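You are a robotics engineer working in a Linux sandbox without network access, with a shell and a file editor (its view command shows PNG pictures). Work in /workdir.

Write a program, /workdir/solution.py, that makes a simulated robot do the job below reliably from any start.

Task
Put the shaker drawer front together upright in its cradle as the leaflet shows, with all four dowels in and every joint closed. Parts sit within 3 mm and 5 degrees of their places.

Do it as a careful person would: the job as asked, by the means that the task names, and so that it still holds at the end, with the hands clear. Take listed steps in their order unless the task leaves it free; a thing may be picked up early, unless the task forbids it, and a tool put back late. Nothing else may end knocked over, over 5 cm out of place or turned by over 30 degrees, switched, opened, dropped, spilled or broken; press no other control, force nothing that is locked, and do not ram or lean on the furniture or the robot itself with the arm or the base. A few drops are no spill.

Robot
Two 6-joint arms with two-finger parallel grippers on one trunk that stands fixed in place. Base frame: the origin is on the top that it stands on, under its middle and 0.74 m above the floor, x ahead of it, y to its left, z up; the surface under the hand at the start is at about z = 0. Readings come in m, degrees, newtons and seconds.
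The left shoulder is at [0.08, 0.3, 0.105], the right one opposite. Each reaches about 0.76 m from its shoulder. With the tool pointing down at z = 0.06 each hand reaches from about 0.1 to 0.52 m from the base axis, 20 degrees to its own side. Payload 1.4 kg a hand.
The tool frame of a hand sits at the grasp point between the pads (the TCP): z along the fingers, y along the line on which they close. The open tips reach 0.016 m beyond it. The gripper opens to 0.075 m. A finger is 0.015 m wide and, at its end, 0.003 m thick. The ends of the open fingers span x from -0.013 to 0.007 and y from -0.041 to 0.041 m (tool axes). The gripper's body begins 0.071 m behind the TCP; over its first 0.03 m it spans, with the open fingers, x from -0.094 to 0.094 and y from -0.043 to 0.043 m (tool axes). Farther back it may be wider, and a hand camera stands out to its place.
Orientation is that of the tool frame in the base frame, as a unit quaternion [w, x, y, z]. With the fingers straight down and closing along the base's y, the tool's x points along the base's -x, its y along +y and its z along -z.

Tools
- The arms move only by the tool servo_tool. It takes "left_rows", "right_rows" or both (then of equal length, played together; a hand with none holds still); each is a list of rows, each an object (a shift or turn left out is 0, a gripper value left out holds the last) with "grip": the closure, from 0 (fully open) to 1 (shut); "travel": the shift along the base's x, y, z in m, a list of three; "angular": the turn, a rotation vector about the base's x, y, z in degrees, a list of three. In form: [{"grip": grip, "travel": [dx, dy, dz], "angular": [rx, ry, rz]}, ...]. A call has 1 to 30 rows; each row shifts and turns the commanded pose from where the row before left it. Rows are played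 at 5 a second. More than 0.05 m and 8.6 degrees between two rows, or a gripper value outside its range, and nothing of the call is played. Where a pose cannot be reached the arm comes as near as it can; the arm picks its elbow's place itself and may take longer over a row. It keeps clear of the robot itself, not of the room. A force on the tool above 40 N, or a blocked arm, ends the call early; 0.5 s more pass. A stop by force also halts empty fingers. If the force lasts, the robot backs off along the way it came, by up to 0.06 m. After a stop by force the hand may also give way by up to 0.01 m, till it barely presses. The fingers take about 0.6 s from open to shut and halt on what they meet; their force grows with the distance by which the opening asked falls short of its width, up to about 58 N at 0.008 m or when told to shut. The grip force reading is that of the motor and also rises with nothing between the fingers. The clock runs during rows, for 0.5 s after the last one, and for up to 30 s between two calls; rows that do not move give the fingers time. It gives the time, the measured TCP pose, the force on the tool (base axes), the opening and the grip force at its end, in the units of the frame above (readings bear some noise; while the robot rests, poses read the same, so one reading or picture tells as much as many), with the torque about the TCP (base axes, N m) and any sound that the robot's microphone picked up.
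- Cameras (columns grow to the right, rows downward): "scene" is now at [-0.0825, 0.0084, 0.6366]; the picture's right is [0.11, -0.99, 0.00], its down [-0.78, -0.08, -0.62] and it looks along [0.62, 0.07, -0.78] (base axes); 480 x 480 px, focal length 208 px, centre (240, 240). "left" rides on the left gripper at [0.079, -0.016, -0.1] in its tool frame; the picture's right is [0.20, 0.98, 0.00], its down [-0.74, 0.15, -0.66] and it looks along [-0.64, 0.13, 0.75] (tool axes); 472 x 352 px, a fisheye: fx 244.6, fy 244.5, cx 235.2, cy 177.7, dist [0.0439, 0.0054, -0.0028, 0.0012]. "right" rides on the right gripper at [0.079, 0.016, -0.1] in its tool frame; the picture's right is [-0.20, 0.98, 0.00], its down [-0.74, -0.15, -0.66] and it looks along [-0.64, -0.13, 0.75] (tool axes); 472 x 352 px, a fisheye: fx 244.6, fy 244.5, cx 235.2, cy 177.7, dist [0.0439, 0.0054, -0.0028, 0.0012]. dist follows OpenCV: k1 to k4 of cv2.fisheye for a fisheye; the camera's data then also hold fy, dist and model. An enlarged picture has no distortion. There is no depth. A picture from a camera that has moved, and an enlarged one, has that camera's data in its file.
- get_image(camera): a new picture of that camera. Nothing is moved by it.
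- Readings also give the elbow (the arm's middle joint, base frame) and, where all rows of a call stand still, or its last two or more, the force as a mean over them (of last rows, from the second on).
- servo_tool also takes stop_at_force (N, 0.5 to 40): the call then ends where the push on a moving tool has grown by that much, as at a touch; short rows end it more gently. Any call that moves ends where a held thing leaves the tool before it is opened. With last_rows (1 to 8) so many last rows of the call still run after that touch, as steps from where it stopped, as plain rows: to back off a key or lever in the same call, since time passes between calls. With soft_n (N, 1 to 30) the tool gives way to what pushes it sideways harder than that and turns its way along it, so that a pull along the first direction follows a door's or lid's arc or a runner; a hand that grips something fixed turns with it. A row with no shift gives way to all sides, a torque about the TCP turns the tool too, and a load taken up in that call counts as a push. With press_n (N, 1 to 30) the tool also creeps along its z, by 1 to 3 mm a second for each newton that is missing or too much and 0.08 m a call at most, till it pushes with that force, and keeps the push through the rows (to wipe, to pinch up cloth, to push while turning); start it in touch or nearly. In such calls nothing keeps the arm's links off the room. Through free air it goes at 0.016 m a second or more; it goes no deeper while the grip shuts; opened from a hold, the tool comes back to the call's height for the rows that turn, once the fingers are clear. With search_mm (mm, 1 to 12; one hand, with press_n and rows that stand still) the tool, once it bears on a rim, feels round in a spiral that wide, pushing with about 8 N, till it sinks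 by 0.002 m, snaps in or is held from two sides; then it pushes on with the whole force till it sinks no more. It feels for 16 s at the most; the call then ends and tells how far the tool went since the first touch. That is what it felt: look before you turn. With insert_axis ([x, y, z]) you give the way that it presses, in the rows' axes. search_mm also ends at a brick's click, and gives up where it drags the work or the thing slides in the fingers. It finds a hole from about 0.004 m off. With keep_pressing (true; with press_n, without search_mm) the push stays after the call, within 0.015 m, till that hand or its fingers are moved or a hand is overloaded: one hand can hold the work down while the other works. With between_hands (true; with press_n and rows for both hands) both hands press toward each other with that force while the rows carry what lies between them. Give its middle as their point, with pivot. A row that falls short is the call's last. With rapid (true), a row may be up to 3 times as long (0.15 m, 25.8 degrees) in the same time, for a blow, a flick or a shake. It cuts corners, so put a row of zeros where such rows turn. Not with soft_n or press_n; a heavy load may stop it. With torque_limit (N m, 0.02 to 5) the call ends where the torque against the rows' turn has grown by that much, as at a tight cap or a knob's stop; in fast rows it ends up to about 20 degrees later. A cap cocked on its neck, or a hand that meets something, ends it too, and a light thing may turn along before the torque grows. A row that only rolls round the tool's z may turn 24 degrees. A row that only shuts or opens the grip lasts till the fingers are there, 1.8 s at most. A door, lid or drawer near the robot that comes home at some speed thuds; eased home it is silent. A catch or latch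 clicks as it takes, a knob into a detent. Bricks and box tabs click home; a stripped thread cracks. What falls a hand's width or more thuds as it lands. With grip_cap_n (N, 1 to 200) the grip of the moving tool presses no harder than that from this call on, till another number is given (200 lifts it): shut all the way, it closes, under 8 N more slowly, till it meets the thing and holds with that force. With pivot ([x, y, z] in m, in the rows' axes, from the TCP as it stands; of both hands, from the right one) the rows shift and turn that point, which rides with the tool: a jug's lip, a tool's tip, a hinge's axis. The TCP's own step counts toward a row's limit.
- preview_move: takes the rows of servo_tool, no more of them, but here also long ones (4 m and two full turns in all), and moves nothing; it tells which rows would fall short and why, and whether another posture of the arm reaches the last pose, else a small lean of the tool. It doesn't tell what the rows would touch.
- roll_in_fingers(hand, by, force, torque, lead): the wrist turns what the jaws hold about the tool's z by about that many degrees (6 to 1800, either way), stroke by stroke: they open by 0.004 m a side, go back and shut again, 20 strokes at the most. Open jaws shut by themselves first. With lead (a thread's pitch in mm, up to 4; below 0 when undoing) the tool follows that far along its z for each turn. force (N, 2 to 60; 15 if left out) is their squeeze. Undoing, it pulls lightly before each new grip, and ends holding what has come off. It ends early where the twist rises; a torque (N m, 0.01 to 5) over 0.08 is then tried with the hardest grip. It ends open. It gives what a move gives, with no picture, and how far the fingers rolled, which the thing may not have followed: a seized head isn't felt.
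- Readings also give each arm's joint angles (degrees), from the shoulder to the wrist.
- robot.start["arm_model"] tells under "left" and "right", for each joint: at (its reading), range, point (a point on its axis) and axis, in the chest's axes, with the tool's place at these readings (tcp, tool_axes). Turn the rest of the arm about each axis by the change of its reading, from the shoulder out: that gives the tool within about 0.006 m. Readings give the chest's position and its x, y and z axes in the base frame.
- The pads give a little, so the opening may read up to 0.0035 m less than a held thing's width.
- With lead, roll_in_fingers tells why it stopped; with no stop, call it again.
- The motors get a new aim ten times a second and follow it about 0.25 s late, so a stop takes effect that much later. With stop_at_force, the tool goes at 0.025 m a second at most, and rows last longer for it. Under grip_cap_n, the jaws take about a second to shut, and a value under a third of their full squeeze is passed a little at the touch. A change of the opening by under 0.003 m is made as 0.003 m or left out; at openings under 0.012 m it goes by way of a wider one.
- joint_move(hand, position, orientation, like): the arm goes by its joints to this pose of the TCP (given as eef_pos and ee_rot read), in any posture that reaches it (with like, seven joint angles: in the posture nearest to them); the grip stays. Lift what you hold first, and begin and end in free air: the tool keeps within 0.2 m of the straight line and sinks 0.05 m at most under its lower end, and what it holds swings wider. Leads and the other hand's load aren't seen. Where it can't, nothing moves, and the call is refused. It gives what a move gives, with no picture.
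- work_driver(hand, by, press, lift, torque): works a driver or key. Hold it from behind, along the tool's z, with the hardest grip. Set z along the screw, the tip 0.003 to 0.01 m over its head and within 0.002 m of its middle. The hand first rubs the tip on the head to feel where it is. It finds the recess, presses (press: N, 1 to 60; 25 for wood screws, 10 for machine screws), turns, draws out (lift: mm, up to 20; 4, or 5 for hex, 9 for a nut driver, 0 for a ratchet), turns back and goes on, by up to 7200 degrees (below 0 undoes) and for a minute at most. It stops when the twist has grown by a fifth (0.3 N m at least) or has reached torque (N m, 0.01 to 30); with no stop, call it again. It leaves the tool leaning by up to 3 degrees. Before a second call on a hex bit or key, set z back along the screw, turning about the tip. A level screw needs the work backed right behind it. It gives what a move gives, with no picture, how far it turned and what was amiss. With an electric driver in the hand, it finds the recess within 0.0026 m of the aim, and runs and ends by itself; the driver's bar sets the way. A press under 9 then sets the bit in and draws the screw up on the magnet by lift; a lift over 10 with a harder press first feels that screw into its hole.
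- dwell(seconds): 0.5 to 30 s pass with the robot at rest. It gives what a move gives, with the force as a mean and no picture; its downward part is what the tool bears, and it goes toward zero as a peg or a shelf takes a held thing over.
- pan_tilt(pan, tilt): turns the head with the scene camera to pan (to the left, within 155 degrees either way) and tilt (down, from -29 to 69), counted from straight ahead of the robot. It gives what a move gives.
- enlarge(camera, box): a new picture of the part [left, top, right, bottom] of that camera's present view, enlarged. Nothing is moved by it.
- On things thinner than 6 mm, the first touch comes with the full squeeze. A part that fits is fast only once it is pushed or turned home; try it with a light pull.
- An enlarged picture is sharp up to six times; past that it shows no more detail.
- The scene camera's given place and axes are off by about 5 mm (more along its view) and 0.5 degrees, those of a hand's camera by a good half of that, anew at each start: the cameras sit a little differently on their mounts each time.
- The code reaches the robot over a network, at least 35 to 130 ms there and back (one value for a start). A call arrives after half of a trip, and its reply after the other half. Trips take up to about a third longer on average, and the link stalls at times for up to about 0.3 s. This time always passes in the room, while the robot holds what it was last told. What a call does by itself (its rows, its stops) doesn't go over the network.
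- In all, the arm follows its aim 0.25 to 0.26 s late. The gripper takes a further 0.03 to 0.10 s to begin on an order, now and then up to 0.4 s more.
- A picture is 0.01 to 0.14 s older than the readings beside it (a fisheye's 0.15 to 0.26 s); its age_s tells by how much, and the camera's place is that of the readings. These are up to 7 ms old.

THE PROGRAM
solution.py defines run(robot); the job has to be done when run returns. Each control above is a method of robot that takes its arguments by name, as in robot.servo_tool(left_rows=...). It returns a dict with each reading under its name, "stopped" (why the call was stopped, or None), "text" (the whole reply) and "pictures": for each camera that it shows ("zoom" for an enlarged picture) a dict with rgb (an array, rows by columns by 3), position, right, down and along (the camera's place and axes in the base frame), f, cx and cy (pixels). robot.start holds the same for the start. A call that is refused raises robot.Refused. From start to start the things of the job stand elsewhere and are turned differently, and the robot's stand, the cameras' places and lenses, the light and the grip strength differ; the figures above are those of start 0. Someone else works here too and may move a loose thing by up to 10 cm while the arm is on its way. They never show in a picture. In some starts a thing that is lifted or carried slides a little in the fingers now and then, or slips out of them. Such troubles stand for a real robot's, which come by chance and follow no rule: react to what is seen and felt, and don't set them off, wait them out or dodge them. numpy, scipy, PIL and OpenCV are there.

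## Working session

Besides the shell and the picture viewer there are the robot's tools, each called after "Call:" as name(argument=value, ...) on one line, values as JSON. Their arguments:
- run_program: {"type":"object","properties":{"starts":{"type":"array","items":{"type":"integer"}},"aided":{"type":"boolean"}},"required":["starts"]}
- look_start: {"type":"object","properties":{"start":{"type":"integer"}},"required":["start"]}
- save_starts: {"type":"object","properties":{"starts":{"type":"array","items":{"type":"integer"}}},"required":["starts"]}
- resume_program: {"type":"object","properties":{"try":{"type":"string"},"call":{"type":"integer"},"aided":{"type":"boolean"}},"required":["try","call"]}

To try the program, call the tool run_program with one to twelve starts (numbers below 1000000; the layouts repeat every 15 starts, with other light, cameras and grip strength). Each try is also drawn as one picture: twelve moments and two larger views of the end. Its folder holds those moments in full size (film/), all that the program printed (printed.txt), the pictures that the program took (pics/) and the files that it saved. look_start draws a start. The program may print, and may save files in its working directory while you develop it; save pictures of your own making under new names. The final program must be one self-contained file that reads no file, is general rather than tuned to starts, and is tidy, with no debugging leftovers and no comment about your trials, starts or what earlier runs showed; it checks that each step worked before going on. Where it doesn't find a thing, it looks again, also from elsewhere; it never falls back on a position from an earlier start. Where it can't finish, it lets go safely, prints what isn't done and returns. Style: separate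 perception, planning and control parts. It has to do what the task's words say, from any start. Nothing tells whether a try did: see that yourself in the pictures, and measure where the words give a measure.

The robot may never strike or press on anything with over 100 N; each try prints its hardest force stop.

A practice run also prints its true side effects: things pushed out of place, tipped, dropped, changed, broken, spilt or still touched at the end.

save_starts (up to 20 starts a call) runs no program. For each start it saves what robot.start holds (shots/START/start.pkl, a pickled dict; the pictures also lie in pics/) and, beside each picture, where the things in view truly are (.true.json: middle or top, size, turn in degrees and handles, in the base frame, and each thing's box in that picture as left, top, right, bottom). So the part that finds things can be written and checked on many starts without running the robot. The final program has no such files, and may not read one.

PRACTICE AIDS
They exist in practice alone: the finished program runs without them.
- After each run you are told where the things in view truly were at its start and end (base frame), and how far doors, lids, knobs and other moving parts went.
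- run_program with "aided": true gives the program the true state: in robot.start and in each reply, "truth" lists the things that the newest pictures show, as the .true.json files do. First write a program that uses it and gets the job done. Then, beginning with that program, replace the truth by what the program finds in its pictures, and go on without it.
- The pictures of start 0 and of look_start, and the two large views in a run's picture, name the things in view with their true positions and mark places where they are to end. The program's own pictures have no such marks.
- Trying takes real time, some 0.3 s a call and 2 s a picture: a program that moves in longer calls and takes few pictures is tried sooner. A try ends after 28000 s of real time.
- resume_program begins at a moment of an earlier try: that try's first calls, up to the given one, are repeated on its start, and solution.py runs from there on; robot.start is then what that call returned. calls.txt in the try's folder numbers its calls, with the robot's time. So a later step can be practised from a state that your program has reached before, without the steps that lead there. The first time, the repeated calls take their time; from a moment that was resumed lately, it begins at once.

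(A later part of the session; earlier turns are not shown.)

Call:
run_program(starts=[106,107,108,109,110,111])

```text
start 106: the program ran to its end; ended at 1839 s after 1038 calls; force stops 0; side effects: none; picture: runs/033_start106/film.png
truly, at the start (base frame, m): grooved rail middle [0.291, 0.389, 0.025], turned -89.0 degrees; grooved rail middle [0.168, -0.18, 0.025], turned -90.0 degrees; middle muntin middle [0.531, 0.448, 0.064], turned -61.0 degrees; end stile middle [0.489, 0.522, 0.064], turned -61.0 degrees; inset panel middle [0.472, -0.277, 0.06], turned -92.0 degrees; wooden dowel middle [0.303, -0.253, 0.025], turned 0.0 degrees; wooden dowel middle [0.303, -0.333, 0.025], turned 0.0 degrees; end stile middle [0.572, 0.374, 0.064], turned 119.0 degrees; inset panel middle [0.556, -0.28, 0.06], turned -92.0 degrees; wooden dowel middle [0.303, -0.293, 0.025], turned 0.0 degrees; wooden dowel middle [0.303, -0.373, 0.025], turned 0.0 degrees; dowel holder middle [0.303, -0.313, 0.01], turned -90.0 degrees; panel holder middle [0.514, -0.278, 0.013], turned -92.0 degrees; stile holder middle [0.531, 0.448, 0.01], turned -61.0 degrees; leaflet middle [0.562, 0.047, 0.133], turned -94.0 degrees
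truly, at the end (base frame, m): grooved rail middle [0.38, 0.06, 0.037], turned 90.0 degrees; grooved rail middle [0.38, 0.061, 0.177], turned -90.0 degrees; middle muntin middle [0.38, 0.061, 0.107], turned -90.0 degrees; end stile middle [0.38, 0.226, 0.107], turned -90.0 degrees; inset panel middle [0.38, 0.14, 0.106], turned -90.0 degrees; end stile middle [0.38, -0.104, 0.107], turned 90.0 degrees; inset panel middle [0.38, -0.019, 0.106], turned -90.0 degrees
truly, parts that move: kitchen light switch turns from -25 (shut) to 25 (open) degrees: 25 at the start, 25 to 25 on the way, 25 at the end
Fitting the bottom rail.
Fitting the first lower dowel.
Fitting the second lower dowel.
Fitting the first stile.
Setback: the stile is another way round than it seemed.
Fitting the first stile.
Fitting the second stile.
Fitting the muntin.
Fitting the first panel.
The muntin is not home yet.
Fitting the second panel.
Fitting the first upper dowel.
Fitting the second upper dowel.
The second upper dowel is not home yet.
Fitting the top rail.
The drawer front is together.

start 107: the program ran to its end; ended at 1738 s after 977 calls; force stops 0; side effects: none; picture: runs/033_start107/film.png
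truly, at the start (base frame, m): grooved rail middle [0.206, 0.398, 0.025], turned -109.0 degrees; grooved rail middle [0.166, -0.171, 0.025], turned -84.0 degrees; middle muntin middle [0.423, 0.434, 0.064], turned -107.0 degrees; end stile middle [0.449, 0.515, 0.064], turned -107.0 degrees; inset panel middle [0.484, -0.281, 0.06], turned -75.0 degrees; wooden dowel middle [0.26, -0.174, 0.025], turned 32.0 degrees; wooden dowel middle [0.302, -0.242, 0.025], turned 32.0 degrees; end stile middle [0.398, 0.353, 0.064], turned 73.0 degrees; inset panel middle [0.565, -0.258, 0.06], turned -75.0 degrees; wooden dowel middle [0.281, -0.208, 0.025], turned 32.0 degrees; wooden dowel middle [0.323, -0.276, 0.025], turned 32.0 degrees; panel holder middle [0.525, -0.269, 0.013], turned -75.0 degrees; dowel holder middle [0.292, -0.225, 0.01], turned -58.0 degrees; stile holder middle [0.423, 0.434, 0.01], turned -107.0 degrees; leaflet middle [0.564, 0.067, 0.133], turned -92.0 degrees
truly, at the end (base frame, m): grooved rail middle [0.33, 0.06, 0.037], turned 90.0 degrees; grooved rail middle [0.33, 0.061, 0.177], turned -90.0 degrees; middle muntin middle [0.33, 0.06, 0.107], turned -90.0 degrees; end stile middle [0.33, 0.226, 0.107], turned -90.0 degrees; inset panel middle [0.33, 0.139, 0.106], turned 90.0 degrees; end stile middle [0.33, -0.105, 0.107], turned 89.0 degrees; inset panel middle [0.33, -0.02, 0.106], turned -90.0 degrees
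truly, parts that move: dining light switch turns from -25 (shut) to 25 (open) degrees: 25 at the start, 25 to 25 on the way, 25 at the end
Fitting the bottom rail.
Fitting the first lower dowel.
Fitting the second lower dowel.
Fitting the first stile.
Fitting the second stile.
Fitting the muntin.
Fitting the first panel.
The muntin is not home yet.
Fitting the second panel.
Fitting the first upper dowel.
Fitting the second upper dowel.
Fitting the top rail.
The drawer front is together.

start 108: the program ran to its end; ended at 1807 s after 1005 calls; force stops 0; side effects: none; picture: runs/033_start108/film.png
truly, at the start (base frame, m): grooved rail middle [0.142, -0.084, 0.025], turned -91.0 degrees; grooved rail middle [0.1, -0.559, 0.025], turned -96.0 degrees; middle muntin middle [0.443, 0.144, 0.064], turned -77.0 degrees; end stile middle [0.424, 0.227, 0.064], turned -77.0 degrees; inset panel middle [0.364, -0.588, 0.06], turned -105.0 degrees; wooden dowel middle [0.262, -0.628, 0.025], turned 9.0 degrees; end stile middle [0.462, 0.061, 0.064], turned 103.0 degrees; inset panel middle [0.445, -0.609, 0.06], turned -105.0 degrees; wooden dowel middle [0.268, -0.668, 0.025], turned 9.0 degrees; stile holder middle [0.443, 0.144, 0.01], turned -77.0 degrees; dowel holder middle [0.259, -0.608, 0.01], turned -81.0 degrees; panel holder middle [0.404, -0.598, 0.013], turned -105.0 degrees
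truly, at the end (base frame, m): grooved rail middle [0.28, -0.24, 0.037], turned -90.0 degrees; grooved rail middle [0.281, -0.24, 0.177], turned 90.0 degrees; middle muntin middle [0.28, -0.24, 0.107], turned -90.0 degrees; end stile middle [0.28, -0.075, 0.107], turned -90.0 degrees; inset panel middle [0.28, -0.16, 0.106], turned -90.0 degrees; wooden dowel middle [0.281, -0.075, 0.15], turned 144.0 degrees; end stile middle [0.28, -0.405, 0.107], turned 90.0 degrees; inset panel middle [0.28, -0.319, 0.106], turned 90.0 degrees; wooden dowel middle [0.28, -0.405, 0.15], turned -16.0 degrees
truly, parts that move: kitchen light switch turns from -25 (shut) to 25 (open) degrees: 25 at the start, 25 to 25 on the way, 25 at the end; dining light switch turns from -25 (shut) to 25 (open) degrees: 25 at the start, 25 to 25 on the way, 25 at the end
Fitting the bottom rail.
Fitting the first lower dowel.
Fitting the second lower dowel.
Fitting the first stile.
Fitting the second stile.
Fitting the muntin.
Fitting the first panel.
Fitting the second panel.
Fitting the first upper dowel.
Fitting the second upper dowel.
Fitting the top rail.
The drawer front is together.

start 109: the program ran to its end; ended at 1525 s after 881 calls; force stops 0; side effects: none; picture: runs/033_start109/film.png
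truly, at the start (base frame, m): grooved rail middle [0.274, 0.303, 0.025], turned -102.0 degrees; grooved rail middle [0.151, -0.202, 0.025], turned -85.0 degrees; middle muntin middle [0.502, 0.464, 0.064], turned -88.0 degrees; end stile middle [0.5, 0.549, 0.064], turned -88.0 degrees; inset panel middle [0.519, -0.271, 0.06], turned -124.0 degrees; wooden dowel middle [0.305, -0.221, 0.025], turned -39.0 degrees; wooden dowel middle [0.254, -0.284, 0.025], turned -39.0 degrees; end stile middle [0.505, 0.379, 0.064], turned 92.0 degrees; inset panel middle [0.588, -0.318, 0.06], turned -124.0 degrees; wooden dowel middle [0.279, -0.253, 0.025], turned -39.0 degrees; wooden dowel middle [0.229, -0.315, 0.025], turned -39.0 degrees; dowel holder middle [0.267, -0.268, 0.01], turned -129.0 degrees; panel holder middle [0.554, -0.295, 0.013], turned -124.0 degrees; stile holder middle [0.502, 0.464, 0.01], turned -88.0 degrees; leaflet middle [0.58, 0.111, 0.133], turned -90.0 degrees
truly, at the end (base frame, m): grooved rail middle [0.38, 0.06, 0.037], turned 90.0 degrees; grooved rail middle [0.38, 0.061, 0.177], turned -90.0 degrees; middle muntin middle [0.38, 0.06, 0.107], turned -90.0 degrees; end stile middle [0.38, 0.225, 0.107], turned -90.0 degrees; inset panel middle [0.38, 0.14, 0.106], turned -90.0 degrees; end stile middle [0.38, -0.105, 0.107], turned 90.0 degrees; inset panel middle [0.38, -0.019, 0.106], turned -90.0 degrees
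Fitting the bottom rail.
Fitting the first lower dowel.
Fitting the second lower dowel.
Fitting the first stile.
Fitting the second stile.
Fitting the muntin.
Fitting the first panel.
The muntin is not home yet.
Fitting the second panel.
Fitting the first upper dowel.
Fitting the second upper dowel.
The second upper dowel is not home yet.
Fitting the top rail.
The drawer front is together.

start 110: the program ran to its end; ended at 1561 s after 899 calls; force stops 0; side effects: none; picture: runs/033_start110/film.png
truly, at the start (base frame, m): grooved rail middle [0.219, 0.383, 0.025], turned -93.0 degrees; grooved rail middle [0.179, -0.223, 0.025], turned -92.0 degrees; middle muntin middle [0.48, 0.473, 0.064], turned -98.0 degrees; end stile middle [0.491, 0.557, 0.064], turned -98.0 degrees; inset panel middle [0.456, -0.284, 0.06], turned -105.0 degrees; wooden dowel middle [0.317, -0.254, 0.025], turned 16.0 degrees; wooden dowel middle [0.34, -0.33, 0.025], turned 16.0 degrees; end stile middle [0.468, 0.389, 0.064], turned 82.0 degrees; inset panel middle [0.537, -0.306, 0.06], turned -105.0 degrees; wooden dowel middle [0.328, -0.292, 0.025], turned 16.0 degrees; wooden dowel middle [0.351, -0.369, 0.025], turned 16.0 degrees; dowel holder middle [0.334, -0.311, 0.01], turned -74.0 degrees; panel holder middle [0.496, -0.295, 0.013], turned -105.0 degrees; stile holder middle [0.48, 0.473, 0.01], turned -98.0 degrees; leaflet middle [0.591, 0.074, 0.133], turned -85.0 degrees
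truly, at the end (base frame, m): grooved rail middle [0.38, 0.06, 0.037], turned 90.0 degrees; grooved rail middle [0.38, 0.06, 0.177], turned -90.0 degrees; middle muntin middle [0.38, 0.06, 0.107], turned -90.0 degrees; end stile middle [0.38, 0.226, 0.107], turned -90.0 degrees; inset panel middle [0.38, 0.141, 0.106], turned -90.0 degrees; end stile middle [0.38, -0.105, 0.107], turned 90.0 degrees; inset panel middle [0.38, -0.02, 0.106], turned -90.0 degrees
Fitting the bottom rail.
Fitting the first lower dowel.
Fitting the second lower dowel.
Fitting the first stile.
Fitting the second stile.
Fitting the muntin.
Fitting the first panel.
Fitting the second panel.
Setback: the panel does not show where it was.
Fitting the second panel.
Fitting the first upper dowel.
Fitting the second upper dowel.
Fitting the top rail.
The drawer front is together.

start 111: the program ran to its end; ended at 1791 s after 1008 calls; force stops 0; side effects: none; picture: runs/033_start111/film.png
truly, at the start (base frame, m): grooved rail middle [0.313, 0.329, 0.025], turned -109.0 degrees; grooved rail middle [0.207, -0.256, 0.025], turned -91.0 degrees; middle muntin middle [0.505, 0.462, 0.064], turned -120.0 degrees; end stile middle [0.547, 0.536, 0.064], turned -120.0 degrees; inset panel middle [0.513, -0.284, 0.06], turned -111.0 degrees; wooden dowel middle [0.278, -0.19, 0.025], turned 21.0 degrees; wooden dowel middle [0.307, -0.265, 0.025], turned 21.0 degrees; end stile middle [0.462, 0.389, 0.064], turned 60.0 degrees; inset panel middle [0.592, -0.315, 0.06], turned -111.0 degrees; wooden dowel middle [0.293, -0.228, 0.025], turned 21.0 degrees; wooden dowel middle [0.322, -0.302, 0.025], turned 21.0 degrees; dowel holder middle [0.3, -0.246, 0.01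], turned -69.0 degrees; panel holder middle [0.553, -0.3, 0.013], turned -111.0 degrees; stile holder middle [0.505, 0.462, 0.01], turned -120.0 degrees; leaflet middle [0.58, 0.095, 0.133], turned -102.0 degrees
truly, at the end (base frame, m): grooved rail middle [0.38, 0.06, 0.037], turned 90.0 degrees; grooved rail middle [0.38, 0.061, 0.177], turned -90.0 degrees; middle muntin middle [0.38, 0.061, 0.107], turned -90.0 degrees; end stile middle [0.38, 0.226, 0.107], turned -90.0 degrees; inset panel middle [0.38, 0.141, 0.106], turned -90.0 degrees; end stile middle [0.379, -0.104, 0.107], turned 90.0 degrees; inset panel middle [0.38, -0.019, 0.106], turned -90.0 degrees
Fitting the bottom rail.
Fitting the first lower dowel.
Fitting the second lower dowel.
Fitting the first stile.
Fitting the second stile.
Fitting the muntin.
Fitting the first panel.
The muntin is not home yet.
Fitting the second panel.
Setback: the panel does not show where it was.
Fitting the second panel.
Fitting the first upper dowel.
Fitting the second upper dowel.
The second upper dowel is not home yet.
Fitting the top rail.
The top rail is not home yet.
The drawer front is together.
```

View /workdir/runs/033_start108/film.png

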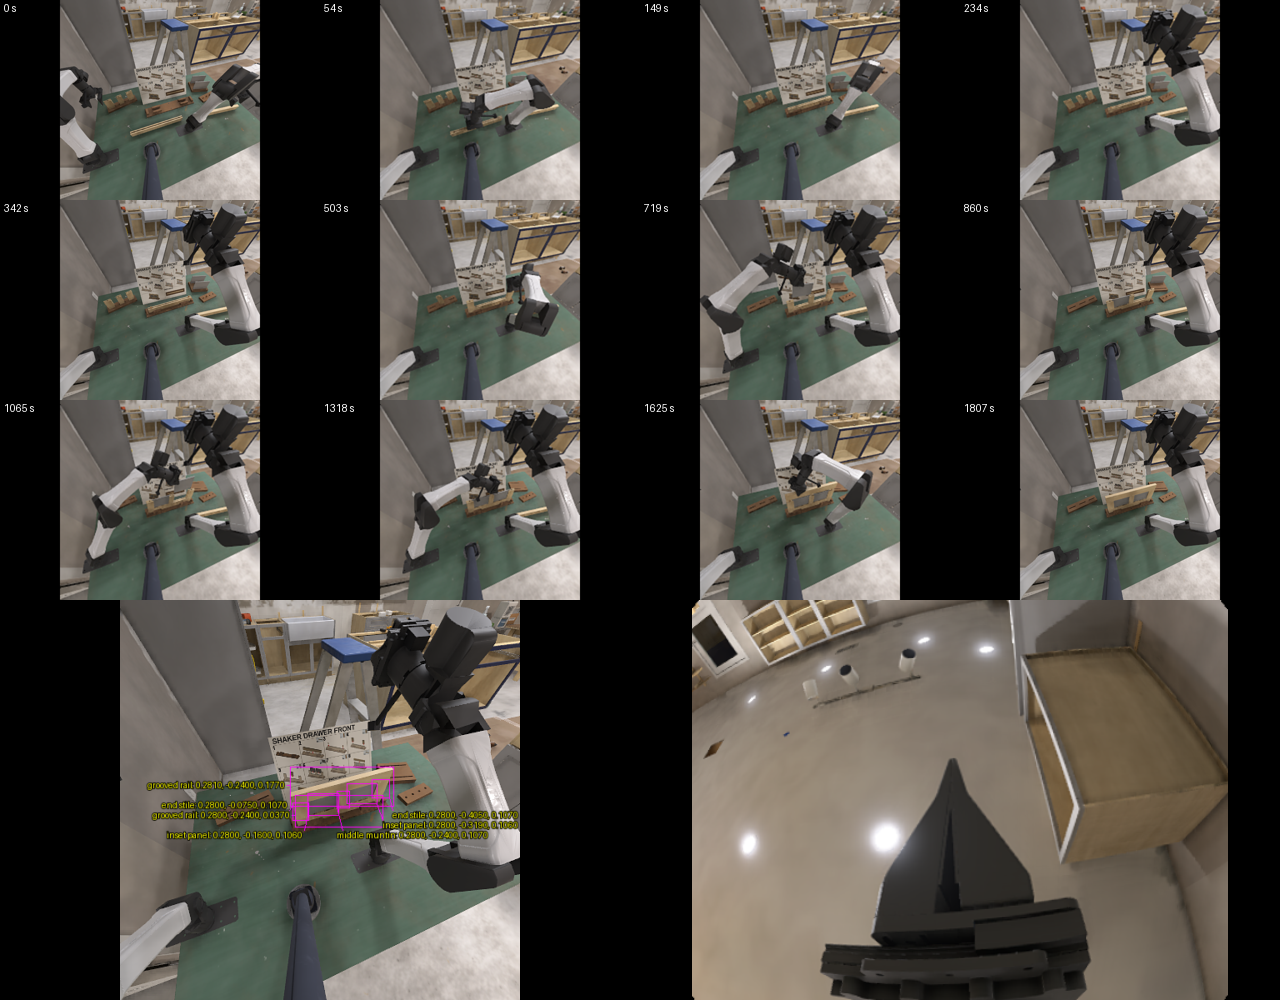

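```bash
cd /workdir && cat src/i_job.py
```

```text
from h_eyes import *
# ======================================================================================
# Control: taking, carrying, pressing and letting go
# ======================================================================================

BERTH = 25 * MM


class Hands:
    """The moves that are the same for every part."""

    def __init__(self, world, arms, eyes, planner):
        self.world, self.arms, self.eyes, self.planner = world, arms, eyes, planner
        self.doubts = set()

    def raise_arms(self):
        for arm in self.arms:
            halfway = (arm.tool.q + PARKED) / 2
            arm.follow([np.r_[arm.tool.q[0], halfway[1:]], PARKED])

    def travel(self, arm, posture):
        for _ in range(2):
            route = PathFinder(self.planner.space(arm), arm.posture(), posture, BERTH, self.planner.random).find()
            if route:
                arm.follow([arm.tool.readings_for(q) for q in route[1:]])
                return arm.note_lead()
            arm.withdraw(20 * MM * UP)
        raise Setback(f"there is no free way for the {arm.hand} arm")

    def park(self, arm):
        postures = PARKED + np.radians([[0, 0, 0, 0, 0, roll] for roll in (0, 45, -45, 90, -90)])
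        posture = postures[np.argmax(np.minimum(self.planner.space(arm).clearance(postures), BERTH)) if arm.held else 0]
        if np.abs(arm.posture() - posture).max() > 8 * DEG:
            self.travel(arm, posture)

    def go_near(self, arm, T, ways, room=4 * DEG):
        """Takes the tool to the pose T shifted by the first of these ways for which the arm has room."""
        postures = arm.chain.solve(np.array([eased(arm.chain, pose(None, way) @ T, room) for way in ways]))
        gaps = self.planner.space(arm).clearance(postures)
        fitness = np.minimum(arm.chain.margin(postures) / (2 * DEG), gaps / (8 * MM))
        self.travel(arm, postures[np.argmax(np.minimum(fitness, 1.0))])

    def look_around(self, sought):
        """Searches the table with the cameras of the hands."""
        for arm, x, y in itertools.product(self.planner.free_arms(), (0.25, 0.5), (-0.18, 0.18)):
            posture = self.planner.lookout(arm, arm.chain.base * [0, 1, 0] + [x, y, 0]) if sought else None
            if posture is not None:
                self.park(self.planner.other(arm))
                self.travel(arm, posture)
                pictures = self.eyes.look(arm).pictures
                sought = [thing for thing in sought if thing in self.world.misplaced()]
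                sought = self.eyes.search(arm.hand, pictures, sought)

    @staticmethod
    def depth_in(arm, part, T, way):
        """How far the tool has to go along a way from T until its fingers are off the part."""
        centres, radii = tool_spheres(0.0, arm.camera.relative[:3, 3])
        backs = np.arange(15, 125, 5) * MM
        gaps = Obstacles([part]).gaps(transform(T, centres) + backs[:, None, None] * way, radii)
        return backs[min(np.argmax(np.r_[gaps > 3 * MM, True]), len(backs) - 1)]

    def make_sure_of(self, thing, sighting):
        """Raises a setback if a thing shows another side, or the first time that it does not show at all."""
        if sighting.tell_side(thing):
            raise Setback(f"the {thing.name} is another way round than it seemed")
        if thing.seen < WELL_SEEN and thing.frame not in self.doubts:
            self.doubts.add(thing.frame)
            raise Setback(f"the {thing.name} does not show where it was")

    def grip(self, arm, part, grasp, way=UP):
        """Closes the fingers on a part, coming in against `way` and looking twice on the way."""
        def target(back=0.0):
            self.world.things()
            return pose(None, back * way) @ part.T @ grasp.T

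        loose = part.support if part.support in self.world.holders else part
        depth = self.depth_in(arm, part, target(), way)
        if part.support is not self.planner.other(arm):
            self.park(self.planner.other(arm))
        arm.open_to(grasp.width + 2 * FINGER_ROOM)
        self.go_near(arm, target(), (depth + np.arange(65, 0, -15) * MM)[:, None] * way)
        self.make_sure_of(loose, self.eyes.look(arm, sought=[loose]))
        if self.planner.space(arm, [part]).clearance(arm.chain.solve(target()[None]))[0] < 5 * MM:
            arm.open_to(grasp.width + FINGER_ROOM)
        with arm.ready_to_withdraw((depth + 15 * MM) * way):
            arm.glide(target(depth + 8 * MM))
            sighting = self.eyes.look(arm, [target()[:3, 3]], from_head=False)
            for thing in dict.fromkeys((loose, part)):
                self.make_sure_of(thing, sighting)
            arm.glide(target(18 * MM))
            for back in (10, 4, 0):
                arm.steer(target(back * MM), tolerance=0.8 * MM, tries=1 if back else 3)
            arm.shut()
            if not -3.5 * MM < arm.opening - grasp.width < 1.5 * MM:
                part.seen = 0.0
                raise Setback(f"the fingers did not close on the {part.name}")

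    def let_go(self, arm, part, way=UP):
        """Opens the fingers, and draws them off the part."""
        arm.open_to(arm.opening + FINGER_ROOM)
        arm.tool.loosen(0.7)
        arm.withdraw((self.depth_in(arm, part, arm.T, way) + 10 * MM) * way)

    def pick(self, arm, part, grasp):
        self.grip(arm, part, grasp)
        arm.take(part)
        arm.withdraw((PICK_LIFT + 4 * MM) * UP)
        self.eyes.look(arm)

    def hand_over(self, giver, costs):
        """Passes the part to the other arm, which takes it with a grasp that is cheap by `costs`."""
        taker, part = self.planner.other(giver), giver.held
        self.park(taker)
        meeting = self.planner.meeting(giver, costs)
        if meeting is None:
            raise Setback(f"there is no way to hand the {part.name} over")
        posture, grasp = meeting
        self.travel(giver, posture)
        self.eyes.look(giver)
        self.grip(taker, part, grasp, -(part.T @ grasp.T)[:3, 2])
        taker.take(part)
        self.let_go(giver, part, -giver.T[:3, 2])
        self.park(giver)
        self.eyes.look(taker)

    def set_down(self, arm):
        """Lays the part that an arm holds on a free spot of the table."""
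        part, T = arm.held, self.planner.resting_place(arm)
        if T is None:
            raise Setback(f"there is no room to lay the {part.name} down")
        self.go_near(arm, T, np.array([50, 30, 15])[:, None] * MM * UP)
        self.eyes.look(arm)
        arm.glide(T, 0.15)
        arm.bear_down([shift(z=-3 * MM) @ T], 2.0)
        part.support = part.frame = None
        arm.open_to(arm.opening + FINGER_ROOM)
        arm.withdraw(50 * MM * UP)

    def slide(self, holder, T):
        """Slides a holder over the table, with one of its parts as a handle."""
        for part in self.world.contents(holder):
            option = self.planner.repick(part, T @ part.frame.relative, [holder, *self.world.contents(holder)])
            if option:
                arm, grasp = option
                self.grip(arm, part, grasp)
                handle = inverse(arm.T) @ holder.T
                with contextlib.suppress(Stopped):
                    for pace in (0.15, 0.1):
                        arm.glide(T @ inverse(handle), pace)
                at = arm.T @ handle
                holder.frame.move_to(flat_pose(*at[:2, 3], heading(at)))
                self.world.things()
                self.let_go(arm, part)
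                self.eyes.look(arm)
                return

    def press(self, part, point, depth, force):
        """Presses a point of a part, which is given in its own axes, down with the shut fingertips."""
        def target(above):
            self.world.things()
            return pose(R, transform(part.T, point) + above * UP - R @ tip)

        option = self.planner.pressing(transform(part.T, point), force)
        if option is None:
            return
        arm, R, tip = option
        self.park(self.planner.other(arm))
        arm.shut()
        self.go_near(arm, target(0.0), np.array([55, 40, 25, 15])[:, None] * MM * UP)
        self.eyes.look(arm)
        with arm.ready_to_withdraw(25 * MM * UP):
            arm.glide(target(14 * MM))
            for aboves in ((10, 6), (3,)):
                self.eyes.look(arm, [transform(part.T, point)])
                for above in aboves:
                    arm.steer(target(above * MM), tip[None], 0.8 * MM, 3)
            arm.bear_down([target(0.0)], 3.0, 0.1, tip)
            for push in (force, 0.0):
                arm.bear_down([target(-min(depth, 10 * MM))], push, 0.2, tip)
        arm.withdraw(25 * MM * UP)
        self.eyes.look(arm, [transform(part.T, point)], [part])


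# ======================================================================================
# Control: fitting a part
# ======================================================================================

HOVER = 3 * MM  # over a mouth, while the part is aimed
ENTERED = -1.5 * MM
ASTRAY = 4.5 * MM  # a tip that is this far from a mouth has gone down beside it
HOPS = 10


class Fitting:
    """Puts the part that an arm holds into its slot."""

    def __init__(self, job, arm, slot):
        self.world, self.eyes, self.planner, self.hands = job.world, job.eyes, job.planner, job.hands
        self.arm, self.slot, self.part = arm, slot, arm.held

    def tool_at(self, T):
        return T @ inverse(self.part.frame.relative)

    def over_seat(self, height):
        return self.tool_at(shift(z=height) @ self.planner.seat(self.slot))

    def height(self):
        return self.planner.heights(self.slot, self.part).max()

    def tips(self, gate):
        """The points of the part that go into the mouths of a gate."""
        return transform(inverse(gate.offset(0.0) @ self.slot.nominal), gate.points)

    def offsets(self, gate):
        """How far the tips are from the mouths, in the cradle's axes."""
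        goal, tips = self.planner.at_gate(self.slot, gate, 0.0), self.tips(gate)
        return (transform(self.part.T, tips) - transform(goal, tips)) @ self.world.cradle.T[:3, :3]

    def above(self, gate):
        return self.offsets(gate)[:, 2].max()

    def miss(self, gate, aside=0.0):
        return np.linalg.norm((self.offsets(gate) - aside)[:, :2], axis=1).max()

    def is_through(self, gate):
        return self.above(gate) <= ENTERED and self.miss(gate) <= ASTRAY

    def look(self, gate):
        self.eyes.look(self.arm, gate.mouths(self.world.cradle))

    def steer(self, gate, above, aside, tries):
        T = pose(None, self.world.cradle.T[:3, :3] @ aside) @ self.planner.at_gate(self.slot, gate, above)
        self.arm.steer(self.tool_at(T), transform(self.part.frame.relative, self.tips(gate)), gate.play / 3, tries)

    def rise(self, gate, height, pace):
        """Raises the tips by this much, or lowers them, with no change of aim."""
        now, then = (self.planner.at_gate(self.slot, gate, self.above(gate) + more) for more in (0.0, height))
        self.arm.glide(then @ inverse(now) @ self.arm.T, pace)

    def approach(self):
        arm, slot, gate, held = self.arm, self.slot, self.slot.gates[0], self.part.frame.relative
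        over = self.tool_at(self.planner.at_gate(slot, gate, slot.clear))
        self.hands.go_near(arm, over, np.array([40, 25, 15, 8])[:, None] * MM * UP, 0.0)
        self.eyes.look(arm, [gate.mouths(self.world.cradle).mean(0)])
        has_slid = np.linalg.norm(step_between(held, self.part.frame.relative)[:3]) > 5 * MM
        if has_slid and np.isinf(self.planner.place_costs(arm, slot, [arm.grasp(GRASPS[slot.shape])])[0][0]):
            raise Setback(f"the {slot.name} has slid too far in the fingers")

    def enter(self):
        """Gets the part through its gates. Where it comes down on a rim, it is lifted and aimed a little aside."""
        slot = self.slot
        with self.arm.ready_to_withdraw((slot.clear + 25 * MM) * UP):
            for above in np.linspace(self.above(slot.gates[0]), slot.clear + 10 * MM, 4)[1:]:
                self.arm.glide(self.tool_at(self.planner.at_gate(slot, slot.gates[0], above)))
            self.look(slot.gates[0])
            for hops in itertools.count():
                gate = next((gate for gate in slot.gates if not self.is_through(gate)), None)
                if gate is None:
                    return
                if hops == HOPS:
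                    raise Setback(f"the {slot.name} does not go in")
                turned, radius = gate.tries * 137.5 * DEG, 0.45 * gate.play * math.sqrt(max(gate.tries - 1, 0) % 12)
                self.hop(gate, radius * np.array([0.6 * math.cos(turned), math.sin(turned), 0]))
                gate.tries += 1

    def hop(self, gate, aside):
        """Lifts the tips off the rim, aims them from just over the mouths and sinks them."""
        arm = self.arm
        if self.offsets(gate)[:, 2].min() < HOVER + 2 * MM or arm.is_blocked():
            goal = max(self.offsets(gate)[:, 2].min(), 0.0) + HOVER + 6 * MM
            arm.bear_down([arm.T], 0.0)
            for _ in range(3):
                if goal - self.offsets(gate)[:, 2].min() > 3 * MM:
                    self.rise(gate, goal - self.offsets(gate)[:, 2].min(), 0.15)
        for above in np.arange(self.above(gate) - (gate.pivot == math.inf) * 4 * MM, HOVER + 1 * MM, -4 * MM):
            self.steer(gate, above, aside, 1)
        for _ in range(3):
            self.steer(gate, HOVER, aside, 5)
            self.look(gate)
            if self.miss(gate, aside) < gate.play / 2 or arm.is_blocked():
                break
        for _ in range(2):
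            is_on_course = self.miss(gate, aside) < gate.play + 1.2 * MM or self.above(gate) < 0
            if is_on_course and self.above(gate) > 1 * MM - gate.depth and not arm.is_blocked():
                self.rise(gate, -gate.depth - self.above(gate), 0.05)
        if len(self.slot.gates) > 1 or self.above(gate) > ENTERED - 2 * MM:
            self.look(gate)

    def lowest(self):
        """How near to its seat the hand can bring the part without meeting anything."""
        heights = np.arange(0, max(STOPPING_SHORT) + 1 * MM, 3 * MM)
        spheres = tool_spheres(self.arm.opening + FINGER_ROOM, self.arm.camera.relative[:3, 3])
        space = Space(self.arm.chain, spheres, self.planner.obstacles(self.arm))
        is_free = space.clearance(self.arm.chain.solve(np.array([self.over_seat(h) for h in heights]))) > 0
        return heights[np.argmax(np.r_[is_free[:-1], True])]

    def lower(self):
        """Lowers a part that has a long way to go in its grooves. Tells whether the hand can go all the way."""
        lowest = self.lowest() if self.height() > 30 * MM else 0.0
        for _ in range(6):
            height = self.height()
            if height > max(lowest + 6 * MM, 30 * MM):
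                stations = np.linspace(height, max(height - 22 * MM, lowest), 4)[1:]
                self.arm.bear_down([self.over_seat(h) for h in stations], 1.0, 0.12)
                self.look(self.slot.footing)
        return lowest < 6 * MM

    def drive_home(self):
        """Pushes harder and harder until the part is seated, and rocks it where it hangs on the lip of a groove."""
        arm, slot, before = self.arm, self.slot, math.inf
        for force in slot.seat.pushes:
            arm.bear_down([self.over_seat(0.0)], force)
            self.look(slot.footing)
            if self.height() > 4 * MM and slot.shape in (PANEL, RAIL):
                feet = transform(self.part.frame.relative, ends_of(slot.shape)) - arm.T[2, :3] * slot.shape.high[2]
                arm.rock(self.over_seat(0.0), feet, (1.0 + 0.25 * force) * self.world.cradle.T[:3, 1])
                self.look(slot.footing)
            if self.height() < slot.seat.home or before - 0.5 * MM < self.height() < 6 * MM:
                break
            before = self.height()
        arm.bear_down([self.over_seat(self.planner.heights(slot, self.part).mean())], 1.0)
        if slot.shape is MUNTIN:
            self.centre()

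    def centre(self):
        """Slides the part along its groove to the middle."""
        for _ in range(3):
            self.look(self.slot.footing)
            if self.planner.off_centre(self.slot, self.part) < 0.9 * MM:
                return
            self.arm.bear_down([self.arm.T], 0.0)
            self.arm.steer(self.over_seat(2 * MM), self.part.frame.relative[None, :3, 3], 0.6 * MM, 4)

    def finish(self):
        """Seats the part as far as the hand can, lets go of it and measures how it sits."""
        slot, part, cradle = self.slot, self.part, self.world.cradle
        with self.arm.ready_to_withdraw(25 * MM * UP):
            is_lowered = self.lower()
            if is_lowered:
                self.drive_home()
        slot.part = part
        part.sit_in(cradle, slot.nominal)
        self.hands.let_go(self.arm, part)
        if not is_lowered:
            part.frame.move_to(slot.nominal)
        self.eyes.look(self.arm, slot.footing.mouths(cradle), [part])


# ======================================================================================
# Control: the job
# ======================================================================================

ROUNDS, SETBACKS = 80, 14  # after either of which the job is given up
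MENDINGS = 4  # tries at getting one part home after it was let go
LEEWAY = 1.6 * MM  # by which the task allows a part to be farther from its place than is aimed at


class Job:
    """Looks at the work, does the next thing that it needs, and looks again."""

    def __init__(self, robot):
        self.world, self.slots = World(), assembly_steps()
        self.arms = [Arm(robot, hand) for hand in HANDS]
        self.eyes = Eyes(robot, self.world, self.arms)
        self.planner = Planner(self.world, self.arms, self.slots[0])
        self.hands = Hands(self.world, self.arms, self.eyes, self.planner)
        self.origin, self.hunted, self.setbacks = None, set(), 0

    def carrier(self):
        return next((arm for arm in self.arms if arm.held), None)

    def filled_slots(self):
        """The slots up to the first empty one."""
        return list(itertools.takewhile(lambda slot: slot.part, self.slots))

    def next_slot(self):
        return next((slot for slot in self.slots if slot.part is None), None)

    def work(self):
        """Works in rounds. Whatever goes wrong in one, the next begins with a fresh look."""
        with contextlib.suppress(Stopped):
            self.hands.raise_arms()
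        for _ in range(ROUNDS):
            try:
                self.take_stock()
                if not self.advance():
                    return
                self.planner.whim = 0.0
            except Exception as setback:
                print(f"Setback: {setback}.")
                self.setbacks += 1
                self.planner.whim += 0.7
                if isinstance(setback, Dropped):
                    self.account_for(setback.part)
                if self.setbacks == SETBACKS:
                    return

    def is_lost(self, thing):
        """Whether a thing that the head does not make out is worth a search with the hands' cameras."""
        is_doubtful = thing.seen < UNSEEN or thing.frame in self.hands.doubts
        is_needed = thing is not self.world.leaflet
        return is_needed and (thing.frame is None or is_doubtful and thing.frame not in self.hunted)

    def take_stock(self):
        """Clears the view and finds out where everything is."""
        for arm in sorted(self.arms, key=lambda arm: arm.held is not None):
            self.hands.park(arm)
        self.eyes.survey()
        lost = [thing for thing in self.world.misplaced() if self.is_lost(thing)]
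        self.hunted.update(thing.frame for thing in lost)
        self.hands.look_around(lost)
        for slot in self.slots:
            if slot.part and slot.part.support is not self.world.cradle:
                slot.part = None
        for thing in lost:
            if thing.frame is None:
                raise Setback(f"a {thing.name} is not to be found")

    def account_for(self, part):
        """A part that slips where it was taken or over its seat falls in there. Else it has to be searched for."""
        slot, (frame, support) = self.next_slot(), self.origin
        at, origin = part.frame.predict()[:3, 3], frame.predict()[:3, 3]
        if slot.shape is part.shape and np.linalg.norm((at - self.planner.seat(slot)[:3, 3]) * [1, 1, 0.1]) < 15 * MM:
            slot.part = part
            part.sit_in(self.world.cradle, slot.nominal)
            part.frame.move_to(slot.nominal)
        elif support in [None] + self.world.holders and np.linalg.norm((at - origin) * [1, 1, 0.3]) < 20 * MM:
            part.frame, part.support = frame, support
            frame.move_to(frame.relative)
        else:
            part.frame = part.support = None
        part.seen = 0.0

    def advance(self):
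        """Mends one of the last parts or else fits the next one. Tells whether there was anything left to do."""
        slot = self.next_slot()
        for earlier in self.filled_slots()[-2:]:
            if earlier.mendings < MENDINGS and not self.planner.is_home(earlier):
                self.mend(earlier)
                return True
        if slot:
            self.fit(slot)
        return slot is not None

    def fit(self, slot):
        print(f"Fitting the {slot.name}.")
        if self.carrier() and self.carrier().held.shape is not slot.shape:
            return self.hands.set_down(self.carrier())
        prospects = self.planner.prospects(slot)
        if self.carrier() is None:
            self.fetch(slot, prospects)
        arm = self.pass_on(slot, prospects)
        fitting = Fitting(self, arm, slot)
        fitting.approach()
        fitting.enter()
        fitting.finish()
        if slot is self.slots[-1]:
            self.press(slot)

    def fetch(self, slot, prospects):
        if slot.shape is PANEL:
            self.bring_panels_near(slot, prospects)
        option = self.planner.pick(slot, prospects)
        if option is None:
            raise Setback(f"there is no part within reach for the {slot.name}")
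        _, arm, part, grasp = option
        self.origin = part.frame, part.support
        self.hands.pick(arm, part, grasp)

    def bring_panels_near(self, slot, prospects):
        holder = self.world.holders[1]
        later = [other for other in self.slots if other.shape is PANEL and other.part is None and other is not slot]
        if len(self.world.contents(holder)) == 1 + len(later):
            T = self.planner.better_place(holder, [prospects] + [self.planner.prospects(other) for other in later])
            if T is not None:
                self.hands.slide(holder, T)

    def pass_on(self, slot, prospects):
        """Hands the part over until it is held in a way that is good for placing. Returns the arm that holds it."""
        for _ in range(4):
            arm = self.carrier()
            costs, flips = self.planner.place_costs(arm, slot, [arm.grasp(GRASPS[slot.shape])])
            if costs[0] < prospects[arm][1] + 1.5:
                arm.held.frame.redefine(inverse(flips[0]))
                return arm
            self.hands.hand_over(arm, self.planner.onward(prospects[self.planner.other(arm)], GRASPS[slot.shape]))
        raise Setback(f"neither arm can place the {slot.name}")

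    def mend(self, slot):
        """Presses a part that is not home, or takes hold of it again and seats it anew."""
        print(f"The {slot.name} is not home yet.")
        slot.mendings += 1
        part, needs_hold = slot.part, slot.shape is MUNTIN or (slot.mendings == 3 and slot.shape is not DOWEL)
        option = needs_hold and not self.carrier() and self.planner.repick(part, self.planner.seat(slot))
        if not option:
            return self.press(slot)
        arm, grasp = option
        self.hands.grip(arm, part, grasp)
        self.origin, slot.part = (part.frame, part.support), None
        arm.take(part)
        Fitting(self, arm, slot).finish()

    def press(self, slot):
        """Presses on the top of a part, first where it stands highest."""
        part = slot.part
        points = np.array([(x, 0.0, slot.shape.high[2] * slot.nominal[2, 2]) for x in slot.seat.points])
        for point in points[np.argsort(-transform(part.frame.predict(), points)[:, 2])]:
            height = (transform(part.frame.predict(), point) - transform(self.planner.seat(slot), point))[2]
            force = slot.seat.press + 2 * max(slot.mendings - 1, 0)
            self.hands.press(part, point, max(height, 0.0) + DOWEL_ROOM, force)

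    def wind_up(self):
        """Lays down what is still held and clears the hands."""
        for arm in self.arms:
            for _ in range(3):
                with contextlib.suppress(Setback):
                    if arm.held:
                        self.hands.set_down(arm)
                    self.hands.park(arm)

    def faults(self):
        for slot in self.slots:
            if slot.part is None:
                yield f"the {slot.name} is not in"
            elif slot.part.seen < UNSEEN:
                yield f"the {slot.name} does not show in its place"
            elif slot in self.filled_slots() and not self.planner.is_home(slot, LEEWAY):
                yield f"the {slot.name} is not quite home"


def run(robot):
    job = Job(robot)
    job.work()
    job.wind_up()
    faults = list(job.faults())
    print("Not done: " + "; ".join(faults) + "." if faults else "The drawer front is together.")
```

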